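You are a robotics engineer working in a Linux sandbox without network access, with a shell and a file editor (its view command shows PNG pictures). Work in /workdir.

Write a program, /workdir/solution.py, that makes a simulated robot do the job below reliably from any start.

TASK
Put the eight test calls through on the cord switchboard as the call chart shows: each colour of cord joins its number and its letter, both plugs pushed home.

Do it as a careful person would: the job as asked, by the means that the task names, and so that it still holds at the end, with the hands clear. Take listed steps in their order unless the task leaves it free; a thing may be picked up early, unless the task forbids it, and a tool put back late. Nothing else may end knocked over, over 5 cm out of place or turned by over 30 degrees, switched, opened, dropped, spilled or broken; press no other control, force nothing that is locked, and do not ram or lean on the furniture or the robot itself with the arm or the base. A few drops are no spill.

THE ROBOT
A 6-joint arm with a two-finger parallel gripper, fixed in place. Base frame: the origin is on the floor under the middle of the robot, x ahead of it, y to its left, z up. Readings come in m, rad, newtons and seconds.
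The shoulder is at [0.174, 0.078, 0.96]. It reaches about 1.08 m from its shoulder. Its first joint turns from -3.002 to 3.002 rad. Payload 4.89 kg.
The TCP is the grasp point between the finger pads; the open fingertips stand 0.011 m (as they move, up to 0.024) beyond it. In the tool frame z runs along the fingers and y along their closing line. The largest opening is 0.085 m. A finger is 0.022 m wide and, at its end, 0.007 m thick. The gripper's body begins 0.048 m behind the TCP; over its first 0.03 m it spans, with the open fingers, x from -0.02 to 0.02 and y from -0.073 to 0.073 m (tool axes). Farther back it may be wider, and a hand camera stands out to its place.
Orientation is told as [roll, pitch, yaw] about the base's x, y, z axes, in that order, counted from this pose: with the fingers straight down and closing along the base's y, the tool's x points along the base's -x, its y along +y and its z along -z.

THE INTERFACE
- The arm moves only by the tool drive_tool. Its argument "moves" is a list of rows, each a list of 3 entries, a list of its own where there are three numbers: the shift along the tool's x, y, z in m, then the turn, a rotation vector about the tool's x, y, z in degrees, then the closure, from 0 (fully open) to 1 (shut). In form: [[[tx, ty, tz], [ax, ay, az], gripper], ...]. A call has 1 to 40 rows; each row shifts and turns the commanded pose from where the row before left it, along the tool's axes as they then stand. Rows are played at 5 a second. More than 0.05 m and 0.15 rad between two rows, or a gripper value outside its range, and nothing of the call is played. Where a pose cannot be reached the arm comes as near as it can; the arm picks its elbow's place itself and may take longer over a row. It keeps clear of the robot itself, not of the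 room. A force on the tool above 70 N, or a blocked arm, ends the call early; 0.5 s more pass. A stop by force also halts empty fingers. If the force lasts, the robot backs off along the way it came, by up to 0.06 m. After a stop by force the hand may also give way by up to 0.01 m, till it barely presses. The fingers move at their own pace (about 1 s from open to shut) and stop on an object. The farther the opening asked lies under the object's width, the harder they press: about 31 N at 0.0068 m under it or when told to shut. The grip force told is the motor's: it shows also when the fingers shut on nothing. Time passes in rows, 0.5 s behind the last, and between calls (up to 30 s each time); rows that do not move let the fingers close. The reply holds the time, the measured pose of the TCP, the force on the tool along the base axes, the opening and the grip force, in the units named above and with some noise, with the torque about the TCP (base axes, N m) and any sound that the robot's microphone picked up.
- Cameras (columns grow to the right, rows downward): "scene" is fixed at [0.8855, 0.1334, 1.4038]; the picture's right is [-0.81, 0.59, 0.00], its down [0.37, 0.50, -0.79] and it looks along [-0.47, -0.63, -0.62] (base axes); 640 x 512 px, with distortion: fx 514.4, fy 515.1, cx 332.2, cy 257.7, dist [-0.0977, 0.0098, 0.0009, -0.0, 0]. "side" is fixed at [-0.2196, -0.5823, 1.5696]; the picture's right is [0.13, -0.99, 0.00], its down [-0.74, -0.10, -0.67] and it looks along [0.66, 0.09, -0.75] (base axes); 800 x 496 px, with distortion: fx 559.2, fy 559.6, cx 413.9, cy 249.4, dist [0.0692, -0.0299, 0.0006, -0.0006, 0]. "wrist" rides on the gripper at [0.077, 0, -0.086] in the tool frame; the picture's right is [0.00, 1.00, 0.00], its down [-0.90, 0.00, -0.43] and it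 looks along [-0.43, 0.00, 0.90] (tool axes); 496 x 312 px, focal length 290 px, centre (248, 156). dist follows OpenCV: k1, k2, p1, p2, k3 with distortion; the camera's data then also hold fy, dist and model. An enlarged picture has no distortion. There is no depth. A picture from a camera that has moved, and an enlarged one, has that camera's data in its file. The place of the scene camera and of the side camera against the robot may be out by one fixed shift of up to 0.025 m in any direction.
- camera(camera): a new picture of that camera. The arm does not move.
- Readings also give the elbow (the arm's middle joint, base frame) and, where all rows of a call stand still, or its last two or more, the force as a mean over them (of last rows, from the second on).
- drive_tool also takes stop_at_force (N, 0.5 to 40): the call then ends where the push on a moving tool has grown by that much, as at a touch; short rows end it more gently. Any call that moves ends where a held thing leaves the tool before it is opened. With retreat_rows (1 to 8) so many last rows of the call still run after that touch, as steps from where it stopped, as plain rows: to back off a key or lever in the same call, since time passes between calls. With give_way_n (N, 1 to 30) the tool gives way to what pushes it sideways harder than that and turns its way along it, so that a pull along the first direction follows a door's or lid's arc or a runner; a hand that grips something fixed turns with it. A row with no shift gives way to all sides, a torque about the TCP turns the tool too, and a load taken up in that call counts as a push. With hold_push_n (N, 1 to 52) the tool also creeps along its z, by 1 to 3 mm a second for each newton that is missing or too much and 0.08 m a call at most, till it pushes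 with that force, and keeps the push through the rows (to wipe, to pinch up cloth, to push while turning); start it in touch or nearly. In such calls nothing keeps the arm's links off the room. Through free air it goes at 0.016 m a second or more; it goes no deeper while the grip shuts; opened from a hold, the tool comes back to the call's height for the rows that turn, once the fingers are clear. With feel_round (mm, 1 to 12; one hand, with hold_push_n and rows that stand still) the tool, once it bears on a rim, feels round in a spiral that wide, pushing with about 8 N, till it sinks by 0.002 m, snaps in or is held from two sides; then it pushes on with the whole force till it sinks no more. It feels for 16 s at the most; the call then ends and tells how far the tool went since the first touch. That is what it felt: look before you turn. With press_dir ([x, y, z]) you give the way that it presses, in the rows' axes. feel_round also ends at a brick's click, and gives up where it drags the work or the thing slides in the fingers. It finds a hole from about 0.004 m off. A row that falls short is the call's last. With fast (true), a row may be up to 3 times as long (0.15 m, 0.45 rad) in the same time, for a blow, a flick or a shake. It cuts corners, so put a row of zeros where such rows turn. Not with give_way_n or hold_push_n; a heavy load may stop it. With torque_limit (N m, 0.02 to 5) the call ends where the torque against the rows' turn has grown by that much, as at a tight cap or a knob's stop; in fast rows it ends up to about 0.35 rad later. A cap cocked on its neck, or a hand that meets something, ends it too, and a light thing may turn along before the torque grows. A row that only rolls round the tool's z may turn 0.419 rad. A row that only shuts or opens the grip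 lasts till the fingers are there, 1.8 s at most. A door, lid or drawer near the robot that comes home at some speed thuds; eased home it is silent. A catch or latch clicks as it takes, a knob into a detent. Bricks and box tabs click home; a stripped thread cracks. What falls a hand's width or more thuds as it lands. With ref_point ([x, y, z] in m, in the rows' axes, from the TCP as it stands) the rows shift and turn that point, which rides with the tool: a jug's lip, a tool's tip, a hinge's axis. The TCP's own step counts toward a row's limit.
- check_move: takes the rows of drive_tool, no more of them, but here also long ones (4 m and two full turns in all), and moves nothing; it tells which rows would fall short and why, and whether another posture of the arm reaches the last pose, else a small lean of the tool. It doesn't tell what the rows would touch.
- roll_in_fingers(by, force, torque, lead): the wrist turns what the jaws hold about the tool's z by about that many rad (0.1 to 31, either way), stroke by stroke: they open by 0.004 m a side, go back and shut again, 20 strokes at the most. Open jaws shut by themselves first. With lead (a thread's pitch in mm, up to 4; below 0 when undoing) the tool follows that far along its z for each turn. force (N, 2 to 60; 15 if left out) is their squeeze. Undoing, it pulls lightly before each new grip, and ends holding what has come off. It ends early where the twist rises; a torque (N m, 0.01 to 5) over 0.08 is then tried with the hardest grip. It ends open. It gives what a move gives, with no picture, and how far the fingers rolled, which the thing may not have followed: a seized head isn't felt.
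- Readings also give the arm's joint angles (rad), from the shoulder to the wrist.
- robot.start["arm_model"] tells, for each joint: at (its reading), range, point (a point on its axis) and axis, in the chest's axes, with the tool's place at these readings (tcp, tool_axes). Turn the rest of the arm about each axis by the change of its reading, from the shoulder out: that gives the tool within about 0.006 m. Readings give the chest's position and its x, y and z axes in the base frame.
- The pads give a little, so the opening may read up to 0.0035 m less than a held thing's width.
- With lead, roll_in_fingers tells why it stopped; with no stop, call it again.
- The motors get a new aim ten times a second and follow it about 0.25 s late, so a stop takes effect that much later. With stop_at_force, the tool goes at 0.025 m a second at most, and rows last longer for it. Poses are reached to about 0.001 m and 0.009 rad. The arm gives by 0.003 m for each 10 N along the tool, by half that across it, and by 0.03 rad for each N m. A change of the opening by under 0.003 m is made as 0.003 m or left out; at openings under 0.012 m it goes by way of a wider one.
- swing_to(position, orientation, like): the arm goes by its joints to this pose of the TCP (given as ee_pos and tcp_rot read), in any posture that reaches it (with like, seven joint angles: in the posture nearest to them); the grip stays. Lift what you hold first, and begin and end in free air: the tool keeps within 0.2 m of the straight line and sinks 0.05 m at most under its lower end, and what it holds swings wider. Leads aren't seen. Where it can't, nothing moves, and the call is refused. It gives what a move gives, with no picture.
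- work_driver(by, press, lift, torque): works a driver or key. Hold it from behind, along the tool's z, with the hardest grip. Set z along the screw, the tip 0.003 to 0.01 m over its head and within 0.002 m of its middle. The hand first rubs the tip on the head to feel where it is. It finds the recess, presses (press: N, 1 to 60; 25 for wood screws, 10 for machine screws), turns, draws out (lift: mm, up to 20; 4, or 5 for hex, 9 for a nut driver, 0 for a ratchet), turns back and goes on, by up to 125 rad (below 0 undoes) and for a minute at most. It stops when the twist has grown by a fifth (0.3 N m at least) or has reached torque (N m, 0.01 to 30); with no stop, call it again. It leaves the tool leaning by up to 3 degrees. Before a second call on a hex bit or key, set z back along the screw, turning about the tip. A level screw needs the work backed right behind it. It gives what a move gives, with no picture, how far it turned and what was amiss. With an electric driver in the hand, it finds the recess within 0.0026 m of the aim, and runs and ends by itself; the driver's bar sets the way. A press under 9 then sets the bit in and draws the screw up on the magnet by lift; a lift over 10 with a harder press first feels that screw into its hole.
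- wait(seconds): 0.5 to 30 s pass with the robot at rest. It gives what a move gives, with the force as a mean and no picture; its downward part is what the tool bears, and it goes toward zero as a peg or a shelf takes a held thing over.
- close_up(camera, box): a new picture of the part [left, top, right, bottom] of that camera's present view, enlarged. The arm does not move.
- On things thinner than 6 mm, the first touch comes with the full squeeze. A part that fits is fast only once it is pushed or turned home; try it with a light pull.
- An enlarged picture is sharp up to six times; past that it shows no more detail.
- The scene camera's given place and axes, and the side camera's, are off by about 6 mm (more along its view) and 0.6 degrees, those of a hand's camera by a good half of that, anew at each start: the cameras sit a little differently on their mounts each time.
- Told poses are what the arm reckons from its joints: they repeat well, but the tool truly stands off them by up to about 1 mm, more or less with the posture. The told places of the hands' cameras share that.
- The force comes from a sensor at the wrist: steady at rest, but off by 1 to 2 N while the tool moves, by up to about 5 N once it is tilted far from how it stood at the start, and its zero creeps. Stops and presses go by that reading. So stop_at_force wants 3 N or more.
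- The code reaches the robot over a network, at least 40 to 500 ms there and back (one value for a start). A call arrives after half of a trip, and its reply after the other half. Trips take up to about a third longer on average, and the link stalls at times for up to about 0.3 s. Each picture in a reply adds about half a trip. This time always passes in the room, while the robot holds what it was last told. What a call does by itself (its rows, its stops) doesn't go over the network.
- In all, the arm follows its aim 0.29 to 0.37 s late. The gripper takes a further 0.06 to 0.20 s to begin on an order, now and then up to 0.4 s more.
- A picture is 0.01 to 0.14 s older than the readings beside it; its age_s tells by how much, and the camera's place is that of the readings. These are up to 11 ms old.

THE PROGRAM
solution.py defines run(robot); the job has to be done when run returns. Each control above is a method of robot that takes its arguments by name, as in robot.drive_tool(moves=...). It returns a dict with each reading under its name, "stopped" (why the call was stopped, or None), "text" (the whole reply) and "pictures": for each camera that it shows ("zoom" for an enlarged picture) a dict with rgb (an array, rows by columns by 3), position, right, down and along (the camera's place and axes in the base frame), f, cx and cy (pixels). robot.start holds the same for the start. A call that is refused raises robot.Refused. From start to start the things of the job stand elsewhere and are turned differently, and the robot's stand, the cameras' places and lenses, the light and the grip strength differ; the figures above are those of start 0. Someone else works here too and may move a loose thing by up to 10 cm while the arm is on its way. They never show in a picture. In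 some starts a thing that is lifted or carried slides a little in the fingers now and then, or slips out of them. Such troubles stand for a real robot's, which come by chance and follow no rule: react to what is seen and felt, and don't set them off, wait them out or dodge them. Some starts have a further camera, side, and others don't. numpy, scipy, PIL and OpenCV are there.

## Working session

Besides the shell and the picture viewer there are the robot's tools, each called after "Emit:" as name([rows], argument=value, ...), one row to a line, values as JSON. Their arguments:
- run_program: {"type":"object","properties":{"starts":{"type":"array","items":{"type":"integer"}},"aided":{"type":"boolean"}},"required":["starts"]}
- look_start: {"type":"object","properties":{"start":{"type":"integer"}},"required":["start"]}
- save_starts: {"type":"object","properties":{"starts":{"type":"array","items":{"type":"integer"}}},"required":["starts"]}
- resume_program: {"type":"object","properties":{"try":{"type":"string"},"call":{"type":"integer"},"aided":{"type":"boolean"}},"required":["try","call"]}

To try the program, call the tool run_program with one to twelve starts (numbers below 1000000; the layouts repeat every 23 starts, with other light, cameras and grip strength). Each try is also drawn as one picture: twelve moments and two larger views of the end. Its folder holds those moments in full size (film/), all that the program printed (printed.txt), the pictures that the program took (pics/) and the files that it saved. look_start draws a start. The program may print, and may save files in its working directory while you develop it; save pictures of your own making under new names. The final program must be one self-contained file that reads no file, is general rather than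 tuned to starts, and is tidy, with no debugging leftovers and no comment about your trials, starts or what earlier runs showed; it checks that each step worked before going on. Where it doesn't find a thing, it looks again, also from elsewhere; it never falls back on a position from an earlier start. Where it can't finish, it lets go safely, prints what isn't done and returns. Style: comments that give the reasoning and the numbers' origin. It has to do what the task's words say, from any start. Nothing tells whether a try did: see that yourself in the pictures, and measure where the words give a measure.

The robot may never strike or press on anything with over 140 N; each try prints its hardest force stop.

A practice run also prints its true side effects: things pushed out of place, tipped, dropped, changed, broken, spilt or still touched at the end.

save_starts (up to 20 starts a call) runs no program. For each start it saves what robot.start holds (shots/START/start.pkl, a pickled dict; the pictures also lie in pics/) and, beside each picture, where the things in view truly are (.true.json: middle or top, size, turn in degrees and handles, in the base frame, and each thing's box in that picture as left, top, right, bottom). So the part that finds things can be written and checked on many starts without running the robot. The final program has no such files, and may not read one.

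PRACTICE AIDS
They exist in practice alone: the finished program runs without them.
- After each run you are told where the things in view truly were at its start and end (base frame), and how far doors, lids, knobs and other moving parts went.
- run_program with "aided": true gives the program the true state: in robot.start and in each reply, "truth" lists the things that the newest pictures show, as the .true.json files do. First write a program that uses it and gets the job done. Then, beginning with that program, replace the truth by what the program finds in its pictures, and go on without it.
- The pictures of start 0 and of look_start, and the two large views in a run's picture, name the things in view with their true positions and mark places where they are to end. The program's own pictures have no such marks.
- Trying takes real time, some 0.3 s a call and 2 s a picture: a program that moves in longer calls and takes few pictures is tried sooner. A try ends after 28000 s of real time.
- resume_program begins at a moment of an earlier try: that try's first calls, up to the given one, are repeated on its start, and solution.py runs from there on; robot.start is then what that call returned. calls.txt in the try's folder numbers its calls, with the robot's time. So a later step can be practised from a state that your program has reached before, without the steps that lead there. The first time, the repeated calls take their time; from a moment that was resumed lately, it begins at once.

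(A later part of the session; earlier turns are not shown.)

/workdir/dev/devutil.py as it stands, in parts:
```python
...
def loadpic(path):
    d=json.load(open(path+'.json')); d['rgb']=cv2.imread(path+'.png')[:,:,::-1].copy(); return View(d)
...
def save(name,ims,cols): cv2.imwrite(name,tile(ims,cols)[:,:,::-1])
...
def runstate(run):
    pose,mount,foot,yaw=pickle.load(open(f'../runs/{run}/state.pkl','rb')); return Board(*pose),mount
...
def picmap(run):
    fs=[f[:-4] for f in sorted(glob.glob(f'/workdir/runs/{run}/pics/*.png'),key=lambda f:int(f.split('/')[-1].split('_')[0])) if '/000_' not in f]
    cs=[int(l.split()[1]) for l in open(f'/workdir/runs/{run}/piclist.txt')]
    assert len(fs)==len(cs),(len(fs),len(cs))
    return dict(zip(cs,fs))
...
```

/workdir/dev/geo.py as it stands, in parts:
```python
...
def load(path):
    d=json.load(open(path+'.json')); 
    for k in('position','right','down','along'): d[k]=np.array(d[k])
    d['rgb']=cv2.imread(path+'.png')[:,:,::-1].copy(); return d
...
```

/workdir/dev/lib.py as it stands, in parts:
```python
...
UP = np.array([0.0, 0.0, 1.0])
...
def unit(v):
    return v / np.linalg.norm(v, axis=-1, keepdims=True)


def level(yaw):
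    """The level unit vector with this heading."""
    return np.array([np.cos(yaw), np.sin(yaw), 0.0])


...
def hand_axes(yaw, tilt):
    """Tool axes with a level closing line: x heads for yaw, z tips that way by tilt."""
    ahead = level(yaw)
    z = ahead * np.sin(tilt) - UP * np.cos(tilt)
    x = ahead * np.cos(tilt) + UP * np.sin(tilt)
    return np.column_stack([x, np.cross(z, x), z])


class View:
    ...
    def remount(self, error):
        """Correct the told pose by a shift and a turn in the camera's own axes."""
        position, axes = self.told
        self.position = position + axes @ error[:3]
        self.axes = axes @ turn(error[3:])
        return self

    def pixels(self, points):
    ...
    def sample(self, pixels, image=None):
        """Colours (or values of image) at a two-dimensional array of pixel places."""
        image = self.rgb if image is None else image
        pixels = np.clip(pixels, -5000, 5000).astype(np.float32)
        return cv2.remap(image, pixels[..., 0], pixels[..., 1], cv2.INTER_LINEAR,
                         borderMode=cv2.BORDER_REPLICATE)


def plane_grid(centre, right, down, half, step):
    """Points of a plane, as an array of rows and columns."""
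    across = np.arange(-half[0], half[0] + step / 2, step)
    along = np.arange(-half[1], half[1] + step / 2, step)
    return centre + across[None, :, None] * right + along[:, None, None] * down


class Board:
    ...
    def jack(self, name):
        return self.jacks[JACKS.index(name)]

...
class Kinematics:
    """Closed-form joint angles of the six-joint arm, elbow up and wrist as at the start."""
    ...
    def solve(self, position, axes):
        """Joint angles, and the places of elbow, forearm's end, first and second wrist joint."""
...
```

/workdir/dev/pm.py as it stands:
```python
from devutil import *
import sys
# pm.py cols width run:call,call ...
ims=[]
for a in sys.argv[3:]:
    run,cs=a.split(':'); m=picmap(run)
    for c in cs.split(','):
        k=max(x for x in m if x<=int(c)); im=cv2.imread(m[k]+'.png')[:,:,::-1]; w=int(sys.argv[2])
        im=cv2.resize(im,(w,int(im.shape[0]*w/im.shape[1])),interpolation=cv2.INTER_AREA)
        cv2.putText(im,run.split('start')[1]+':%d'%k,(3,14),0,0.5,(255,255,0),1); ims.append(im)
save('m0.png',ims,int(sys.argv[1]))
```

Emit:
run_program(starts=[27], aided=true)

```text
start 27: the program ran to its end; ended at 31 s after 106 calls; force stops 0; side effects: none; picture: runs/017_start27/film.png
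truly, at the start (base frame, m): red patch cord middle [0.175, -0.71, 0.744]; red patch plug middle [0.217, -0.593, 0.747], turned -29.0 degrees; red patch plug middle [0.254, -0.615, 0.747], turned -35.0 degrees; blue patch cord middle [0.751, -0.227, 0.743]; blue patch plug middle [0.647, -0.293, 0.747], turned 133.0 degrees; blue patch plug middle [0.677, -0.325, 0.747], turned 133.0 degrees; yellow patch cord middle [0.343, -0.692, 0.743]; yellow patch plug middle [0.43, -0.601, 0.747], turned 110.0 degrees; yellow patch plug middle [0.445, -0.642, 0.747], turned -70.0 degrees; green patch cord middle [0.627, -0.077, 0.745]; green patch plug middle [0.528, -0.151, 0.747], turned 136.0 degrees; green patch plug middle [0.546, -0.167, 0.747], turned 130.0 degrees; white patch cord middle [0.813, -0.261, 0.743]; white patch plug middle [0.714, -0.335, 0.747], turned -44.0 degrees; white patch plug middle [0.745, -0.365, 0.747], turned 137.0 degrees; orange patch cord middle [0.21, -0.717, 0.745]
truly, at the end (base frame, m): red patch cord middle [0.175, -0.71, 0.744]; red patch plug middle [0.217, -0.593, 0.747], turned -29.0 degrees; red patch plug middle [0.254, -0.615, 0.747], turned -35.0 degrees; blue patch cord middle [0.751, -0.227, 0.743]; blue patch plug middle [0.647, -0.293, 0.747], turned 133.0 degrees; blue patch plug middle [0.677, -0.325, 0.747], turned 133.0 degrees; yellow patch cord middle [0.343, -0.692, 0.743]; yellow patch plug middle [0.43, -0.601, 0.747], turned 110.0 degrees; yellow patch plug middle [0.445, -0.642, 0.747], turned -70.0 degrees; green patch cord middle [0.627, -0.077, 0.745]; green patch plug middle [0.528, -0.151, 0.747], turned 136.0 degrees; green patch plug middle [0.546, -0.167, 0.747], turned 130.0 degrees; white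 patch cord middle [0.813, -0.261, 0.743]; white patch plug middle [0.714, -0.335, 0.747], turned -44.0 degrees; white patch plug middle [0.745, -0.365, 0.747], turned 137.0 degrees; orange patch cord middle [0.21, -0.717, 0.745]
0.9 -1.60 -1.90 -2.00 -2.05 -2.08 -2.12 -2.23  ok    ok    ok    ok    ok  
1.0 -1.87 -1.87 -1.93 -1.88 -1.91 -1.94 -1.99 -2.03 -2.12  ok    ok    ok  
1.1 -1.90 -1.84 -1.91 -1.99 -1.96 -1.88 -1.91 -1.96 -1.99 -2.08  ok    ok  
1.2 -1.90 -1.85 -1.88 -2.00 -2.00 -1.97 -1.88 -1.91 -1.96 -2.00 -2.14  ok  
1.3 -1.90 -1.85 -1.87 -2.00 -2.00 -1.99 -1.91 -1.90 -1.94 -1.99 -2.14   -  
1.35 -1.90 -1.85 -1.87 -2.00 -2.00 -1.99 -1.93 -1.90 -1.94 -1.99 -2.23   -  
1.4 -1.90 -1.85 -1.87 -2.00 -2.00 -1.99 -1.93 -1.90 -1.94 -2.02   -     -  
1.45 -1.81 -1.84 -1.85 -1.85 -1.93 -1.99 -1.91 -1.90 -1.96   -     -     -  
1.5 -1.40 -1.50 -1.60 -1.60 -1.70 -1.94 -1.90 -1.91 -2.00   -     -     -  
1.55 -1.20 -1.40 -1.50 -1.60 -1.70 -1.84 -1.88 -1.96   -     -     -     -
```

```bash
cd /workdir/dev; cat > t23.py <<'EOF'
from devutil import *
T=[l.split() for l in open('../runs/017_start27/printed.txt') if l[:2] in('1.','0.')]
st=pickle.load(open('../runs/014_start27/start.pkl','rb')); K=Kinematics(st)
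def J(q1,r,z):
    o,s=level(q1),level(q1+np.pi/2); w=np.append(K.foot[:2],z)+(r+K.knuckle)*o+K.offset*s
    return K.solve(w-K.hand*UP,hand_axes(q1+np.pi,0))[1]
rows=[]
for l in T:
    z=float(l[0])
    for r,v in zip(np.arange(0.2,0.76,0.05),l[1:]):
        if v not in('-','ok') and 0.95<z<1.42 and float(v)>-2.05: rows.append((r,z,float(v),J(float(v),r,z)))
def gap(j,p):
    e,f=j[0,:2],j[1,:2]; t=np.clip((p[:2]-e)@(f-e)/((f-e)@(f-e)),0,1); n=np.linalg.norm
    return min(n(e+t*(f-e)-p[:2])-p[2],n(e-p[:2])-p[3],n(f-p[:2])-p[4])
f=least_squares(lambda p:[gap(r[3],p) for r in rows],[-0.107,-0.186,0.076,0.11,0.114]); print(f.x,np.abs(f.fun).max(),f.fun.std())
d=np.load('gb.npz')
for n in('good','bad'):
    X=d[n]; X=X[(X[:,4]<2.55)&(X[:,11]>0.88)&(np.hypot(X[:,18]-0.06,X[:,19])>0.3)&(X[:,2]<2.7)&(X[:,11]<1.43)]
    print(n,np.percentile([gap(x[6:12].reshape(2,3),f.x) for x in X],[0,1,99,100]))
EOF
python3 t23.py
```

```text
[-1.0488  0.3449  1.1606  0.3541  1.1705] 0.012003776952046463 0.005887087750914103
good [-0.1898 -0.1156  0.2405  0.3148]
bad [-0.1027 -0.0767  0.0088  0.011 ]
```

```bash
cd /workdir/dev; python3 - <<'EOF'
s=open('t23.py').read()
s=s.replace("f=least_squares(lambda p:[gap(r[3],p) for r in rows],[-0.107,-0.186,0.076,0.11,0.114]);","f=least_squares(lambda p:[gap(r[3],p) for r in rows],[-0.107,-0.17,0.076,0.11,0.114],bounds=([-0.16,-0.25,0.03,0.05,0.05],[-0.03,-0.1,0.15,0.2,0.2]));")
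s+='''
for r,g in zip(rows,f.fun):
    if abs(g)>0.006: print(r[:3],round(g,3),np.hypot(*(r[3][0]-K.foot)[:2]).round(2))
'''
open('t23.py','w').write(s)
EOF
python3 t23.py
```

```text
[-0.16   -0.133   0.1489  0.1607  0.183 ] 0.019353892942361672 0.0094773762148861
good [-0.0197 -0.0031  0.2502  0.3231]
bad [-0.069  -0.0535  0.0121  0.0167]
(np.float64(0.2), 1.0, -1.87) -0.012 0.09
(np.float64(0.35), 1.0, -1.88) 0.01 0.17
(np.float64(0.49999999999999994), 1.0, -1.99) -0.008 0.25
(np.float64(0.5499999999999999), 1.0, -2.03) -0.01 0.28
(np.float64(0.2), 1.1, -1.9) -0.018 0.08
(np.float64(0.3), 1.1, -1.91) 0.009 0.03
(np.float64(0.44999999999999996), 1.1, -1.88) 0.013 0.15
(np.float64(0.5499999999999999), 1.1, -1.96) -0.006 0.23
(np.float64(0.2), 1.2, -1.9) -0.018 0.16
(np.float64(0.3), 1.2, -1.88) 0.017 0.05
(np.float64(0.49999999999999994), 1.2, -1.88) 0.016 0.14
(np.float64(0.5999999999999999), 1.2, -1.96) -0.006 0.23
(np.float64(0.2), 1.3, -1.9) -0.018 0.19
(np.float64(0.3), 1.3, -1.87) 0.019 0.08
(np.float64(0.49999999999999994), 1.3, -1.91) 0.014 0.11
(np.float64(0.5499999999999999), 1.3, -1.9) 0.008 0.16
(np.float64(0.6499999999999999), 1.3, -1.99) -0.007 0.26
(np.float64(0.2), 1.35, -1.9) -0.018 0.19
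(np.float64(0.3), 1.35, -1.87) 0.019 0.09
(np.float64(0.49999999999999994), 1.35, -1.93) 0.01 0.11
(np.float64(0.5499999999999999), 1.35, -1.9) 0.009 0.16
(np.float64(0.2), 1.4, -1.9) -0.018 0.19
(np.float64(0.3), 1.4, -1.87) 0.019 0.09
(np.float64(0.49999999999999994), 1.4, -1.93) 0.01 0.11
(np.float64(0.5499999999999999), 1.4, -1.9) 0.008 0.16
(np.float64(0.6499999999999999), 1.4, -2.02) -0.008 0.28
```

```bash
cd /workdir/dev; for r in 26 30; do echo == $r; grep -v "raise\|pregrasp\|hand \|push \|enter " ../runs/014_start$r/log.txt | cut -c1-175 | sed 's/\[\([0-9]*\) t[0-9]*\]/\1/; s/, -0.05[0-9]\]/]/g' | awk 'NR>2' | cut -c1-130 | head -150; done
```

```text
== 26
37 survey red0.69 red0.65 blu0.68 blu0.62 yel0.66 yel0.66 gre0.63 gre0.58 whi0.63 whi0.62 ora0.67 ora0.61 pur0.69 pur0.64 bla0.40 
41 located orange [([-0.24, -0.057], -11, 0), ([-0.232, -0.014], -11, 0)]
41 direct 6 [50.0, 0.0] 0.03
49 grip [0.22, 0.52, -0.33] 0.0143 40.0 [0.2, 0.0, 0.1]
49 landing [-0.31, -0.04, -0.05] cross False
65 located orange [([-0.263, -0.041], 158, 0)]
65 fetch [-20.0, 0.0] 0.03 
65 fetch to [-0.31, -0.04, -0.05] 178
73 grip [0.25, -0.45, 0.37] 0.0147 39.7 [0.3, 0.3, 0.5]
82 located orange [([-0.303, -0.025], 162, 0)]
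82 direct D [35.0, 0.0] 0.03
90 grip [-0.78, -0.88, 0.51] 0.0143 40.4 [-0.3, 0.5, 0.3]
112 survey red0.65 red0.52 blu0.75 blu0.62 yel0.61 yel0.61 gre0.73 gre0.72 whi0.65 whi0.63 pur0.76 pur0.67 bla0.39 bla0.36 covered
116 located blue [([0.204, -0.015], -172, 0), ([0.204, 0.03], -177, 0)]
116 direct 2 [55.0, 0.0] 0.03
124 grip [0.29, 0.52, 0.31] 0.0147 39.6 [0.4, -0.3, 0.0]
124 landing [0.34, 0.02, -0.05] cross False
140 located blue [([0.293, 0.018], 48, 0)]
140 direct A [35.0, 0.0] 0.03
148 grip [-0.07, 0.07, 0.41] 0.0147 39.3 [0.0, 0.1, -0.3]
170 survey red0.64 red0.60 yel0.61 yel0.57 gre0.76 gre0.64 whi0.64 whi0.62 pur0.71 pur0.69 bla0.36 bla0.34 covered {'green'}
174 located black [([-0.245, 0.178], 13, 0), ([-0.235, 0.135], 14, 0)]
174 direct 8 [55.0, 0.0] 0.03
182 grip [0.48, 0.17, -0.19] 0.0143 39.9 [-0.4, -0.4, 0.1]
182 landing [-0.39, -0.04, -0.05] cross False
195 TAP 3.5 1.9 [-0.72, 0.4, 1.8] False
200 TAP -3.5 1.9 [0.41, 0.3, 0.0] False
205 TAP 7.0 2.2 [-0.36, 0.2, 1.0] False
210 TAP -7.0 8.2 [0.37, -0.62, 0.4] False
218 press [-1.12, 3.55, 15.61] [1.97, 2.4, -5.4] None 0.0073
   call 219 None  None [-11.0, 13.8, 12.3] 0.0077
225 located black [([-0.326, -0.045], 161, 0)]
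225 direct G [45.0, 0.0] 0.023
233 grip [0.83, -0.32, 0.13] 0.0147 40.2 [-0.2, -0.2, 0.2]
253 survey red0.58 red0.56 yel0.60 yel0.56 gre0.63 gre0.62 whi0.65 whi0.61 pur0.68 pur0.67 covered {'green'}
257 located white [([0.262, -0.113], -155, 2), ([0.243, -0.071], -158, 2)]
257 direct 5 [55.0, 0.0] 0.03
265 grip [0.37, -0.14, -0.43] 0.0143 39.7 [0.9, 0.0, 0.4]
265 landing [-0.22, -0.18, -0.05] cross True
282 located white [([-0.232, -0.157], -168, 2)]
282 direct H [28.0, 0.0] 0.03
290 grip [0.4, -0.19, -0.64] 0.0147 39.9 [0.2, 0.1, 0.3]
308 survey red0.66 red0.63 yel0.62 yel0.59 gre0.63 gre0.56 pur0.73 pur0.70 covered {'green'}
312 located yellow [([-0.242, -0.142], -3, 0), ([-0.24, -0.098], -3, 0)]
312 fetch [-20.0, 0.0] 0.03 
312 fetch to [-0.23, -0.09, -0.05] -43
320 grip [-0.32, 0.16, -0.02] 0.0143 40.0 [-0.2, -0.2, 0.5]
329 located yellow [([-0.247, -0.164], -35, 1), ([-0.215, -0.086], -32, 0)]
329 direct 3 [55.0, 0.0] 0.03
338 grip [0.01, 0.05, -0.11] 0.0147 40.0 [-0.2, -0.2, 0.1]
338 landing [0.31, -0.03, -0.05] cross True
355 located yellow [([0.283, -0.023], 25, 0)]
355 direct F [28.0, -15.0] 0.03
363 grip [-0.26, 0.17, 0.13] 0.015 39.6 [0.1, -0.1, 1.2]
374 TAP 3.5 -0.5 [-0.21, -0.08, 1.4] False
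379 TAP -3.5 -0.4 [0.05, 0.78, 0.4] False
384 TAP 7.0 -0.3 [0.36, -0.2, 0.4] False
389 TAP -7.0 -0.4 [0.12, 0.57, 1.1] False
390 SETBACK yellow the pin does not find the jack
401 located yellow [([0.246, -0.044], 25, 8)]
401 fetch [-20.0, 0.0] 0.03 
401 fetch to [0.32, -0.04, -0.05] 25
409 grip [-0.24, -0.17, 0.11] 0.0147 39.9 [-0.1, -0.1, 0.5]
418 located yellow [([0.257, -0.046], 24, 6)]
418 fetch [-20.0, 0.0] 0.03 
418 fetch to [0.32, -0.04, -0.05] 24
426 grip [0.16, -0.04, 0.03] 0.0147 39.5 [0.3, -0.4, 0.4]
435 located yellow [([0.259, -0.044], 24, 7)]
435 direct F [28.0, -15.0] 0.03
443 grip [0.62, 0.88, 1.81] 0.015 39.7 [0.2, 3.0, 1.4]
459 survey red0.68 red0.61 gre0.69 gre0.65 pur0.70 pur0.66 covered {'green'}
463 located purple [([0.179, 0.185], -179, 0), ([0.163, 0.141], -178, 0)]
463 direct 7 [55.0, 0.0] 0.03
471 grip [0.07, -0.32, 0.61] 0.0147 39.6 [0.2, -0.3, 0.2]
471 landing [-0.35, -0.04, -0.05] cross True
488 located purple [([-0.303, -0.059], 169, 0)]
488 direct E [35.0, 0.0] 0.03
496 grip [0.09, 0.37, 0.71] 0.0147 39.7 [0.0, -0.4, 0.3]
512 survey red0.60 red0.58 gre0.65 gre0.64 covered set()
516 located green [([0.075, 0.123], 179, 0), ([0.072, 0.166], 179, 0)]
516 direct 4 [55.0, 0.0] 0.023
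524 SETBACK green the fingers came down on something
530 located green [([0.074, 0.123], 179, 0), ([0.072, 0.166], 179, 0)]
530 direct 4 [55.0, 0.0] 0.023
538 SETBACK green the fingers came down on something
544 located green [([0.075, 0.123], 179, 0), ([0.072, 0.166], 179, 0)]
544 direct 4 [55.0, 0.0] 0.023
552 SETBACK green the fingers came down on something
560 survey red0.62 red0.60 gre0.62 gre0.57 covered set()
564 located green [([0.074, 0.123], 179, 0), ([0.072, 0.167], 179, 0)]
564 direct 4 [55.0, 0.0] 0.023
572 SETBACK green the fingers came down on something
578 located green [([0.072, 0.166], 179, 0), ([0.074, 0.123], 179, 0)]
578 direct 4 [55.0, 0.0] 0.023
586 SETBACK green the fingers came down on something
592 located green [([0.072, 0.166], 179, 0), ([0.074, 0.123], 179, 0)]
592 direct 4 [55.0, 0.0] 0.023
600 SETBACK green the fingers came down on something
608 survey red0.65 red0.61 gre0.66 gre0.57 covered set()
612 located red [([-0.226, 0.038], 2, 0), ([-0.228, 0.082], 2, 0)]
612 direct 1 [55.0, 0.0] 0.03
620 grip [-0.06, -0.53, -0.39] 0.0143 39.9 [0.6, -0.5, 0.2]
620 landing [0.39, -0.03, -0.05] cross True
637 located red [([0.333, -0.036], 23, 0)]
637 direct C [45.0, 0.0] 0.03
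645 grip [-0.29, -0.01, -0.47] 0.0147 40.0 [0.4, -0.3, 0.6]
663 end
== 30
37 survey red0.71 red0.58 blu0.70 blu0.65 yel0.67 yel0.66 gre0.74 gre0.66 whi0.63 whi0.63 ora0.63 ora0.60 pur0.71 pur0.70 bla0.44 
41 located orange [([-0.23, -0.106], 4, 0), ([-0.233, -0.062], 4, 0)]
41 fetch [-20.0, 0.0] 0.03 
41 fetch to [-0.22, -0.05, -0.05] -36
49 grip [0.66, -0.02, -0.16] 0.0144 32.9 [-0.1, 0.2, 1.2]
58 located orange [([-0.214, -0.049], -21, 0), ([-0.233, -0.131], -28, 0)]
58 direct 6 [55.0, -8.0] 0.03
67 grip [-1.25, -0.75, -0.03] 0.0148 33.0 [-0.1, -0.6, 0.8]
67 landing [-0.31, -0.07, -0.05] cross False
83 located orange [([-0.327, -0.08], 175, 0)]
83 direct D [35.0, 0.0] 0.03
91 grip [-0.04, 0.42, 0.18] 0.0148 33.4 [0.2, -0.4, 0.7]
113 survey red0.67 red0.57 blu0.71 blu0.70 yel0.69 yel0.65 gre0.71 gre0.67 whi0.65 whi0.62 pur0.73 pur0.68 bla0.43 bla0.42 covered
117 located blue [([0.2, -0.095], 179, 0), ([0.201, -0.051], 179, 0)]
117 direct 2 [55.0, 0.0] 0.03
125 grip [0.28, 0.53, 0.27] 0.0144 32.7 [0.3, 0.7, 0.6]
125 landing [0.35, -0.07, -0.05] cross False
141 located blue [([0.296, -0.066], 11, 0)]
141 direct A [35.0, 0.0] 0.03
149 grip [0.32, -0.18, 0.38] 0.0152 32.5 [0.3, 0.1, -0.2]
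167 survey red0.72 red0.59 yel0.69 yel0.67 gre0.74 gre0.67 whi0.60 whi0.59 pur0.70 pur0.68 bla0.44 bla0.43 covered {'white', 'gree
171 located black [([-0.204, 0.081], 7, 0), ([-0.21, 0.125], 7, 0)]
171 direct 8 [55.0, 0.0] 0.03
179 grip [0.2, -0.55, -0.23] 0.0144 32.6 [0.1, -0.3, 0.5]
179 landing [-0.39, -0.07, -0.05] cross False
195 located black [([-0.328, -0.053], 173, 0)]
195 direct G [35.0, 0.0] 0.03
203 grip [-0.09, 0.04, 0.38] 0.0148 33.1 [-0.9, 0.3, 0.7]
221 survey red0.69 red0.64 yel0.67 yel0.63 gre0.69 gre0.66 whi0.67 whi0.65 pur0.71 pur0.71 covered {'green', 'purple'}
225 located white [([0.12, -0.144], -173, 2), ([0.124, -0.188], -172, 0)]
225 direct 5 [55.0, 0.0] 0.03
233 grip [0.03, 0.8, 0.07] 0.0144 33.0 [-1.1, 0.6, -0.2]
233 landing [-0.27, -0.05, -0.05] cross True
250 located white [([-0.247, -0.053], 165, 0)]
250 fetch [-20.0, 0.0] 0.03 
250 fetch to [-0.33, -0.07, -0.05] 165
258 grip [-0.18, 0.21, 0.04] 0.0148 32.8 [0.3, 0.3, 0.1]
267 located white [([-0.265, -0.063], 169, 0)]
267 fetch [-20.0, 0.0] 0.03 
267 fetch to [-0.33, -0.07, -0.05] 169
275 grip [0.31, -0.36, 0.04] 0.0148 33.4 [0.6, 0.6, -0.4]
284 located white [([-0.323, -0.071], 172, 0)]
284 direct H [35.0, 0.0] 0.03
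292 grip [-0.32, -0.13, -0.42] 0.0148 33.0 [-0.1, -0.1, -0.1]
310 survey red0.68 red0.60 yel0.73 yel0.67 gre0.71 gre0.70 pur0.71 pur0.69 covered {'green', 'purple'}
314 located yellow [([-0.125, -0.178], 4, 0), ([-0.128, -0.134], 5, 0)]
314 fetch [-20.0, 0.0] 0.03 
314 fetch to [-0.21, 0.1, -0.05] 5
322 grip [-0.32, 0.04, 0.04] 0.0144 32.4 [0.2, -0.1, 0.0]
331 located yellow [([-0.16, -0.16], -37, 0)]
331 direct 3 [55.0, 0.0] 0.03
339 grip [0.39, -0.48, 0.17] 0.0148 32.8 [-0.1, 0.2, -0.6]
339 landing [0.3, -0.09, -0.05] cross True
356 located yellow [([0.307, -0.086], 4, 0)]
356 direct F [45.0, 0.0] 0.03
364 grip [-0.51, 0.15, -0.2] 0.0148 33.1 [-0.3, 0.0, 0.6]
382 survey red0.72 red0.66 gre0.72 gre0.69 pur0.74 pur0.70 covered {'green', 'purple'}
386 located red [([-0.209, 0.038], 6, 0), ([-0.203, -0.036], -1, 0)]
386 direct 1 [50.0, -8.0] 0.03
394 grip [-0.37, 0.44, -0.6] 0.0144 32.4 [0.0, 0.0, 0.6]
394 landing [0.38, -0.09, -0.05] cross True
411 located red [([0.332, -0.072], 13, 0)]
411 direct C [45.0, 0.0] 0.03
419 grip [0.69, -0.04, -0.4] 0.0148 32.7 [0.9, 0.6, 0.5]
433 survey gre0.72 gre0.68 pur0.76 pur0.69 covered {'green', 'purple'}
437 located green [([0.221, 0.081], 168, 0), ([0.23, 0.121], 161, 0)]
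437 direct 4 [55.0, 0.0] 0.03
445 grip [0.66, 0.58, 0.77] 0.0148 33.0 [0.0, 0.9, -0.2]
445 landing [0.23, -0.17, -0.05] cross False
461 located green [([0.227, -0.114], -5, 0)]
461 fetch [-20.0, 0.0] 0.03 
461 fetch to [0.21, -0.18, -0.05] -5
469 grip [0.2, -0.15, 1.64] 0.0152 32.6 [-1.3, 0.4, 2.9]
   call 471 None  None [-23.2, 15.7, 19.0] 0.0152
478 located green [([0.209, -0.166], -3, 0)]
478 direct B [45.0, 0.0] 0.03
486 SETBACK green the fingers came down on something
492 located green [([0.208, -0.165], -3, 0)]
492 direct B [45.0, 0.0] 0.03
500 SETBACK green the fingers came down on something
506 located green [([0.208, -0.165], -3, 0)]
506 direct B [45.0, 0.0] 0.03
514 SETBACK green the fingers came down on something
522 survey gre0.62 pur0.76 pur0.68 covered {'green'}
526 located green [([0.208, -0.165], -3, 0)]
526 direct B [45.0, 0.0] 0.03
534 SETBACK green the fingers came down on something
540 located green [([0.209, -0.166], -3, 0)]
540 direct B [45.0, 0.0] 0.03
548 grip [-0.65, -0.22, 2.7] 0.0148 32.8 [-2.9, 2.1, 8.2]
559 TAP 3.5 -0.6 [-0.48, 1.07, 0.9] False
564 TAP -3.5 -0.8 [0.56, -0.15, 2.4] False
569 TAP 7.0 -0.4 [0.35, -0.22, 1.0] False
574 TAP -7.0 -0.4 [0.34, -0.93, 1.7] False
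575 SETBACK green the pin does not find the jack
586 located green [([0.21, -0.164], 13, 0)]
586 direct B [35.0, -8.0] 0.03
594 grip [0.28, 0.41, 0.18] 0.0152 33.1 [-0.2, -0.5, -0.1]
605 TAP 3.5 0.1 [0.01, 0.71, 1.1] False
610 TAP -3.5 0.3 [-0.36, -0.35, 1.0] False
615 TAP 7.0 0.7 [-0.21, 0.22, 0.4] False
620 TAP -7.0 1.0 [0.07, -0.07, 1.0] False
621 SETBACK green the pin does not find the jack
634 survey gre0.68 pur0.74 pur0.67 covered {'green'}
638 located purple [([0.184, -0.025], -154, 0), ([0.223, -0.069, -0.047], -121, -4)]
638 fetch [-35.0, 25.0] 0.03 
638 fetch to [0.22, -0.09, -0.05] -141
646 grip [0.46, 0.12, 0.01] 0.0152 32.6 [-0.6, 0.4, 1.9]
655 located purple [([0.223, -0.088], -139, 0), ([0.194, -0.034], -164, 0)]
655 direct 7 [55.0, 0.0] 0.023
663 grip [0.5, -0.07, 0.07] 0.0148 33.6 [-0.1, -0.8, 0.8]
663 landing [-0.35, -0.04, -0.05] cross True
677 TAP 3.5 0.5 [0.37, 0.91, 0.5] False
682 TAP -3.5 0.9 [-0.0, -0.14, 1.4] False
687 TAP 7.0 1.0 [-0.2, 0.5, 0.4] False
692 TAP -7.0 1.9 [-0.07, 0.07, 0.3] False
693 SETBACK purple the pin does not find the jack
704 located purple []
716 survey gre0.62 pur0.53 pur0.46 covered {'green'}
716 SETBACK purple no loose purple plug in sight
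722 located purple [([0.089, -0.144], 175, 0)]
722 direct 7 [50.0, 0.0] 0.023
730 SETBACK purple the fingers came down on something
736 survey gre0.61 pur0.54 pur0.45 covered {'green'}
740 located purple [([0.239, -0.096, -0.041], -122, -10)]
740 direct 7 [50.0, -15.0] 0.03
749 grip [-0.32, -0.39, 0.43] 0.0148 32.4 [-0.3, -0.2, 0.2]
749 landing [-0.35, -0.04, -0.05] cross True
763 TAP 3.5 -0.9 [0.44, 0.7, 1.7] False
768 TAP -3.5 9.7 [2.68, -0.19, 3.0] True
778 survey gre0.70 pur0.78 covered {'green', 'purple'}
782 located purple [([-0.322, 0.01], 145, 0)]
782 direct E [45.0, 0.0] 0.03
790 SETBACK purple the fingers came down on something
796 located purple [([-0.324, 0.01], 147, 0)]
796 direct E [35.0, 0.0] 0.03
804 grip [-0.32, -0.06, 0.78] 0.0148 33.1 [-0.3, -0.7, 0.3]
815 TAP 3.5 0.2 [-0.34, 0.64, 1.5] False
820 TAP -3.5 0.2 [0.42, -0.15, 0.6] False
825 TAP 7.0 0.4 [-0.42, 0.01, 0.3] False
830 TAP -7.0 0.3 [0.08, 0.49, -0.2] False
831 SETBACK purple the pin does not find the jack
842 located purple [([-0.311, 0.004], 141, 7)]
842 direct E [45.0, 0.0] 0.03
850 grip [0.01, 0.37, -0.36] 0.0148 32.8 [0.8, -0.5, -0.5]
861 TAP 3.5 -0.1 [-0.06, 0.64, 0.8] False
866 TAP -3.5 -0.2 [-0.06, 0.64, 1.6] False
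871 TAP 7.0 0.0 [-0.0, -0.14, 1.2] False
876 TAP -7.0 0.1 [0.64, -0.08, 0.8] False
877 SETBACK purple the pin does not find the jack
```

```bash
cd /workdir/dev; args=""; for r in 26 30 33 35 39 48; do c=$(grep -B2 "TAP 3.5" ../runs/014_start$r/log.txt | grep "hand" | sed 's/^\[\([0-9]*\).*/\1/' | paste -sd,); args="$args 014_start$r:$c"; done; echo $args; python3 pm.py 4 440 $args; for r in 33 35 39 48; do grep -B8 -A4 "TAP 3.5" ../runs/014_start$r/log.txt | grep -v "pregrasp\|landing"| cut -c1-120; done
```

```text
014_start26:189,368 014_start30:553,599,671,757,809,855 014_start33:78 014_start35:207,253,434 014_start39:318 014_start48:78,130,298
[58 t100] push 31.1 [2.06, 4.32, 31.4] snap 0.0145
[65 t110]   raise 0.80 0.89 z 4.5 dip 10.5
[65 t110] located green [([0.278, -0.176, -0.056], -14, 9)]
[65 t110] direct B [45.0, 0.0] 0.03
[73 t125] grip [-0.32, -0.03, -0.38] 0.0145 42.5 [0.1, 0.4, 0.5]
[78 t136] hand [-1.42, -0.0, 1.48] q 0.00 ring [0.12, -0.21, 0.0]
[79 t138] enter -3.1 [-0.47, -0.37, 0.8] False
[84 t144] TAP 3.5 -2.9 [0.33, 1.03, 2.5] False
[89 t150] TAP -3.5 -2.8 [-1.02, -0.81, 1.8] False
[94 t156] TAP 7.0 -2.3 [-0.69, -0.42, 1.3] False
[99 t162] TAP -7.0 -1.7 [-0.45, 0.41, 2.2] False
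[100 t163] SETBACK green the pin does not find the jack
[185 t314] grip [0.41, -0.23, 1.94] 0.0147 29.2 [0.3, -1.2, 3.2]
[194 t331]   raise 0.90 0.87 z -0.6 dip -0.0
[194 t331] located green [([0.367, -0.015, -0.053], 6, 0)]
[194 t331] direct B [28.0, 8.0] 0.03
[202 t344] grip [-0.17, -0.38, 1.85] 0.0152 28.7 [0.1, -2.0, 3.9]
[207 t353] hand [1.26, -0.0, -0.45] q 0.54 ring [-0.27, -0.68, 0.0]
[208 t355] enter -1.1 [-0.14, 0.0, 0.1] False
[213 t360] TAP 3.5 -1.3 [0.64, 0.92, 1.8] False
[218 t365] TAP -3.5 -1.2 [0.21, -0.07, 1.2] False
[223 t371] TAP 7.0 -1.0 [0.42, -0.57, 1.9] False
[228 t376] TAP -7.0 -1.0 [0.78, 0.49, 2.5] False
[229 t377] SETBACK green the pin does not find the jack
[240 t396]   raise 0.87 0.91 z 2.6 dip 5.5
[240 t396] located green [([0.36, 0.004, -0.054], 31, 4)]
[240 t396] direct B [45.0, 0.0] 0.03
[248 t409] grip [-0.25, -0.19, 0.57] 0.0145 28.8 [0.2, 0.7, 0.5]
[253 t418] hand [0.09, 0.0, 0.76] q 0.78 ring [-0.06, -0.28, 0.0]
[254 t420] enter 1.1 [-0.42, -0.14, -0.4] False
[259 t425] TAP 3.5 10.8 [-0.49, 0.64, 0.4] True
[260 t427] push 36.5 [2.25, -2.13, 21.1] None 0.0145
[267 t436] press [0.08, 0.8, 2.26] [-0.05, 3.47, 6.8] None 0.0085
[278 t456] survey red0.79 red0.77 blu0.81 blu0.81 yel0.69 yel0.69 whi0.82 whi0.80 pur0.82 pur0.81 bla0.59 bla0.57 covere
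[282 t462]   raise 0.93 0.91 z 0.3 dip 0.4
--
[418 t682]   raise 0.92 0.95 z 3.1 dip 3.7
[418 t682] located yellow [([-0.195, -0.243, -0.052], -33, 2), ([-0.172, -0.206, -0.052], -33, 3)]
[418 t682] direct 3 [55.0, 0.0] 0.03
[426 t697] grip [0.25, 0.01, -0.99] 0.0145 29.1 [0.1, 0.5, 0.4]
[434 t722] hand [-0.16, 0.0, -0.51] q 0.67 ring [0.21, 0.22, 0.0]
[435 t724] enter 0.8 [0.07, 0.07, 0.2] False
[440 t730] TAP 3.5 1.2 [0.14, 0.71, 1.8] False
[445 t735] TAP -3.5 1.7 [0.14, -0.28, 0.4] False
[450 t740] TAP 7.0 2.8 [-0.7, 0.57, 0.3] False
[455 t746] TAP -7.0 3.7 [-0.85, -0.28, 0.3] False
[456 t747] SETBACK yellow the pin does not find the jack
[302 t670]   raise 0.88 0.89 z 3.3 dip 4.9
[302 t670] located yellow [([-0.072, -0.158, -0.052], 7, 4), ([-0.065, -0.202, -0.053], 6, 4)]
[302 t670] direct 3 [55.0, -15.0] 0.03
[310 t688] grip [-0.29, -0.09, 0.53] 0.0149 42.8 [0.2, 0.0, 0.8]
[318 t715] hand [-0.44, 0.0, 6.27] q 0.20 ring [-0.06, 0.14, 0.0]
[319 t718] enter -0.7 [-0.07, 0.64, 1.1] False
[324 t725] TAP 3.5 -0.8 [0.51, 0.98, 0.9] False
[329 t733] TAP -3.5 -0.5 [0.19, 0.11, 0.7] False
[334 t740] TAP 7.0 -0.4 [-0.49, -0.4, 1.8] False
[339 t748] TAP -7.0 -0.2 [-0.25, 0.16, 1.4] False
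[340 t749] SETBACK yellow the pin does not find the jack
[58 t95] push 31.0 [2.26, 5.13, 27.2] snap 0.0145
[65 t106]   raise 0.70 0.72 z 1.9 dip 5.9
[65 t106] located black [([-0.402, -0.044, -0.055], 169, 5)]
[65 t106] direct G [45.0, 0.0] 0.03
[73 t120] grip [0.27, 0.16, 0.63] 0.0152 27.0 [0.0, 0.2, 0.1]
[78 t130] hand [1.5, 0.0, -0.69] q 0.54 ring [0.08, -0.15, 0.0]
[79 t132] enter 0.8 [0.22, 0.59, -0.7] False
[84 t138] TAP 3.5 0.2 [-0.13, -0.15, 1.7] False
[89 t144] TAP -3.5 8.3 [0.26, 0.95, 6.1] True
[90 t146] push 39.6 [1.49, 6.4, 9.1] None 0.0145
[97 t157] press [0.04, 0.88, -0.77] [1.13, 2.17, 4.3] snap 0.0085
[110 t180] survey red0.63 red0.62 blu0.81 blu0.74 yel0.79 yel0.64 gre0.82 gre0.80 whi0.73 whi0.65 ora0.75 ora0.74 pur0.8
--
[114 t187]   raise 0.83 0.79 z 2.4 dip 2.5
[114 t187] located white [([0.222, -0.074, -0.052], -178, 1), ([0.22, -0.03, -0.051], -179, 1)]
[114 t187] direct 5 [55.0, 0.0] 0.03
[122 t205] grip [-0.3, -0.88, -0.75] 0.0145 26.4 [-0.5, -0.1, 0.9]
[130 t230] hand [-0.2, 0.0, -3.7] q 0.00 ring [-0.02, 0.32, 0.0]
[131 t232] enter 0.5 [-0.4, 0.46, 0.9] False
[136 t238] TAP 3.5 1.0 [-0.05, -0.22, 0.6] False
[141 t244] TAP -3.5 1.5 [0.18, -0.41, 0.8] False
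[146 t251] TAP 7.0 2.2 [-0.01, 0.14, 0.4] False
[151 t257] TAP -7.0 2.7 [0.04, -1.06, 1.4] False
[152 t258] SETBACK white the pin does not find the jack
--
[282 t501]   raise 0.90 0.88 z 0.5 dip 1.3
[282 t501] located red [([-0.254, 0.08, -0.053], 2, 0), ([-0.252, 0.035, -0.053], 2, 0)]
[282 t501] direct 1 [55.0, 0.0] 0.03
[290 t516] grip [-0.63, -0.14, 0.3] 0.0145 26.6 [-0.3, 0.3, 0.4]
[298 t543] hand [0.43, -0.0, -1.09] q 0.81 ring [-0.06, -0.23, 0.0]
[299 t545] enter 0.2 [0.15, -0.13, 0.9] False
[304 t551] TAP 3.5 0.4 [-0.04, 0.42, 1.3] False
[309 t557] TAP -3.5 10.0 [-0.33, -0.25, 0.7] False
[310 t560] push 27.6 [-0.02, 3.76, -9.2] None 0.0145
[317 t570] press [-0.17, 0.17, -0.39] [-0.0, 1.42, 2.7] snap 0.0087
[324 t582]   raise 0.86 0.86 z 1.2 dip 1.3
```

View /workdir/dev/m0.png

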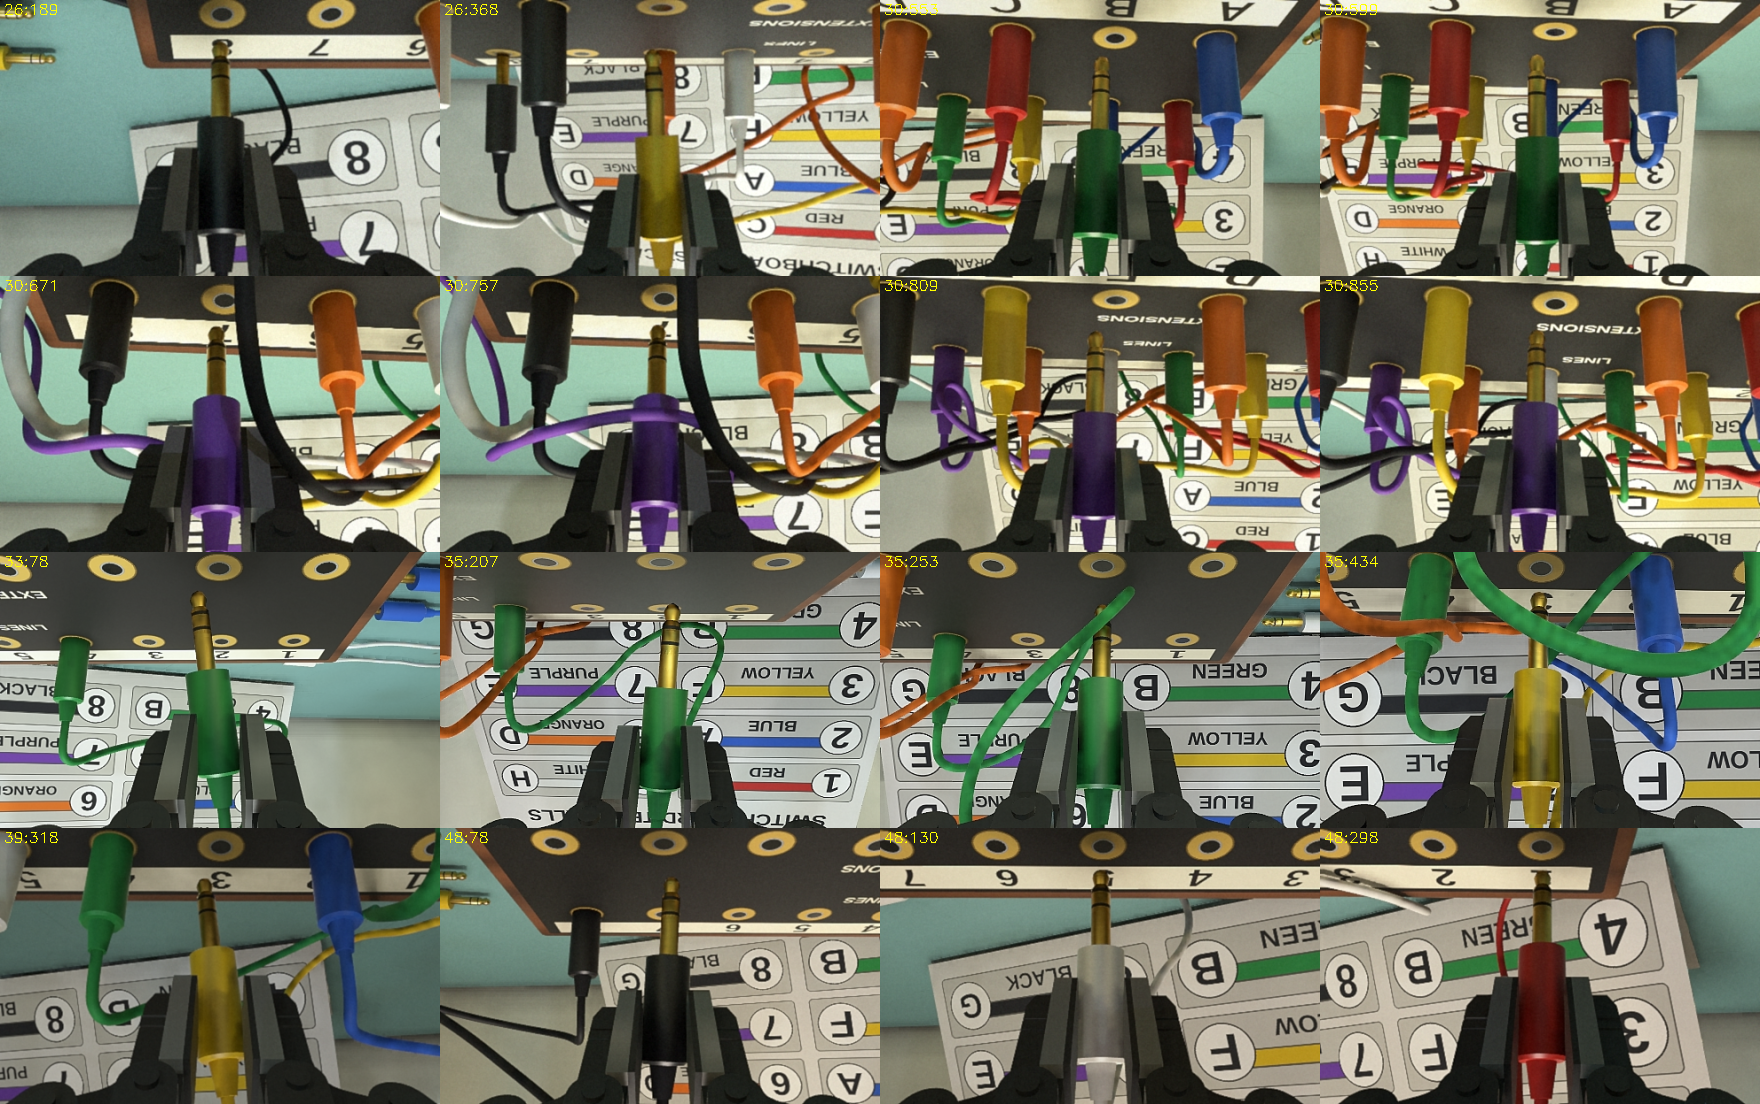

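```bash
cd /workdir/dev; python3 pm.py 2 900 014_start26:189 014_start48:130 014_start35:207 014_start30:809; python3 - <<'EOF'
from devutil import *
m=picmap('014_start26'); print(json.load(open(m[189]+'.json')))
import glob
print(glob.glob('../runs/014_start26/pics/*')[:6])
EOF
```

```text
{'position': [0.2792, -0.6024, 0.9088], 'right': [0.7299, 0.6836, -0.0035], 'down': [0.3407, -0.3593, 0.8688], 'along': [0.5927, -0.6353, -0.4951], 'f': 523.0, 'cx': 247.1, 'cy': 111.8, 'age_s': 0.017}
['../runs/014_start26/pics/669_zoom.json', '../runs/014_start26/pics/624_zoom.json', '../runs/014_start26/pics/693_zoom.png', '../runs/014_start26/pics/196_zoom.json', '../runs/014_start26/pics/050_zoom.json', '../runs/014_start26/pics/611_zoom.json']
```

View /workdir/dev/m0.png

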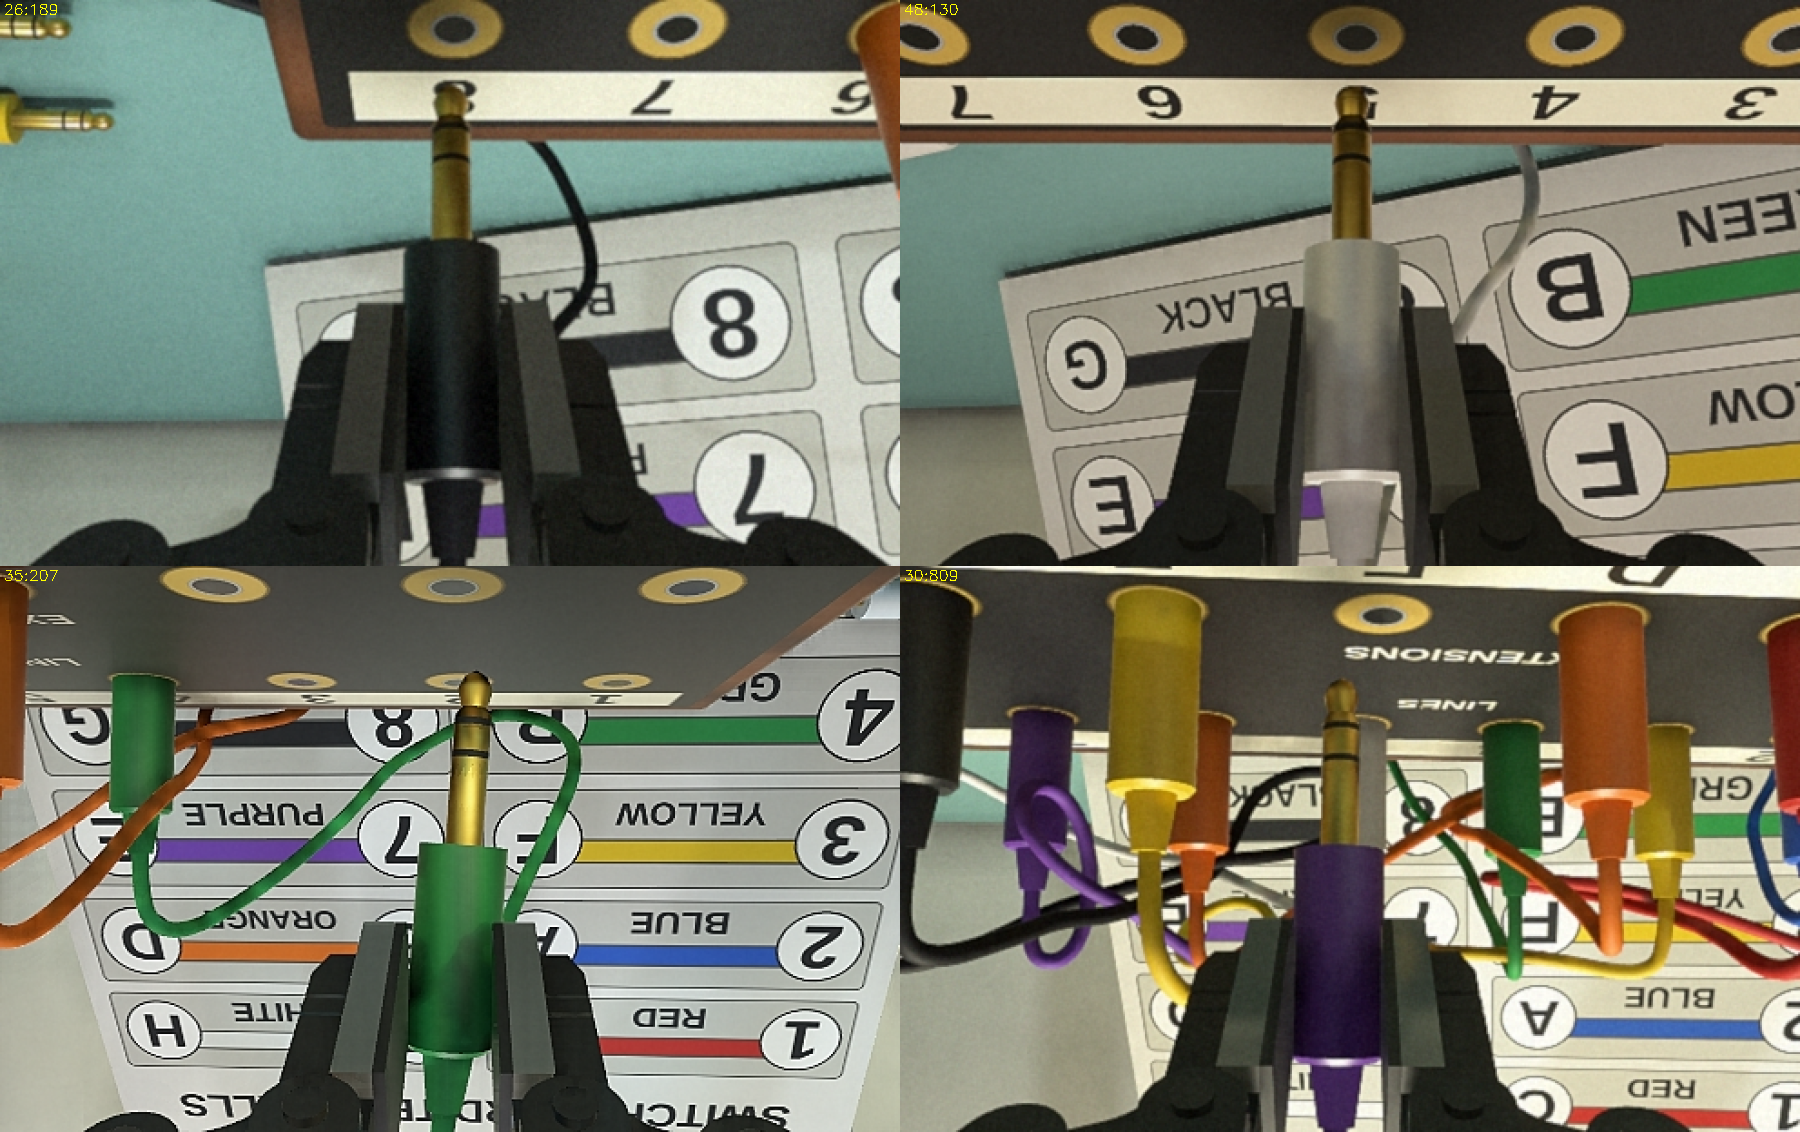

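```bash
cd /workdir/dev; cat > t24.py <<'EOF'
# collect hover samples
from devutil import *
import re,sys
S=[]
for run in sorted(glob.glob('../runs/014_*')):
    run=run.split('/')[-1]; m=picmap(run); B,mount=runstate(run); L=open(f'../runs/{run}/log.txt').read().split('\n')
    for i,l in enumerate(L):
        g=re.match(r'\[(\d+) t\d+\] (\w+) (.*)',l)
        if not g: continue
        if g[2]=='located': col=g[3].split()[0]
        if g[2]=='direct': jack=g[3][0]; lean,skew=eval(g[3][2:g[3].index(']')+1])
        if g[2]=='hand':
            res=None
            for l2 in L[i+1:i+6]:
                h=re.match(r'\[\d+ t\d+\] (enter|TAP (\S+)) (\S+)',l2)
                if not h: break
                if h[1]=='enter': first=float(h[3])
                if float(h[3])>7: res=float(h[2] or 0); break
            S.append(dict(run=run,call=int(g[1]),path=m[int(g[1])],mount=mount,jack=B.jack(jack),name=jack,col=col,lean=lean,skew=skew,res=res,first=first))
pickle.dump(S,open('hover.pkl','wb')); print(len(S))
ims=[]
for s in S[::6]:
    v=loadpic(s['path']).remount(s['mount']); tip=s['jack']+0.015*UP
    ac=unit(np.cross(UP,tip-v.position)); fa=np.cross(UP,ac)
    g=plane_grid(tip+0.034*UP,-ac,UP,(0.011,0.040),0.00017); ims.append(v.sample(v.pixels(g)))
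save('m0.png',ims,14)
EOF
python3 t24.py
```

```text
158
```

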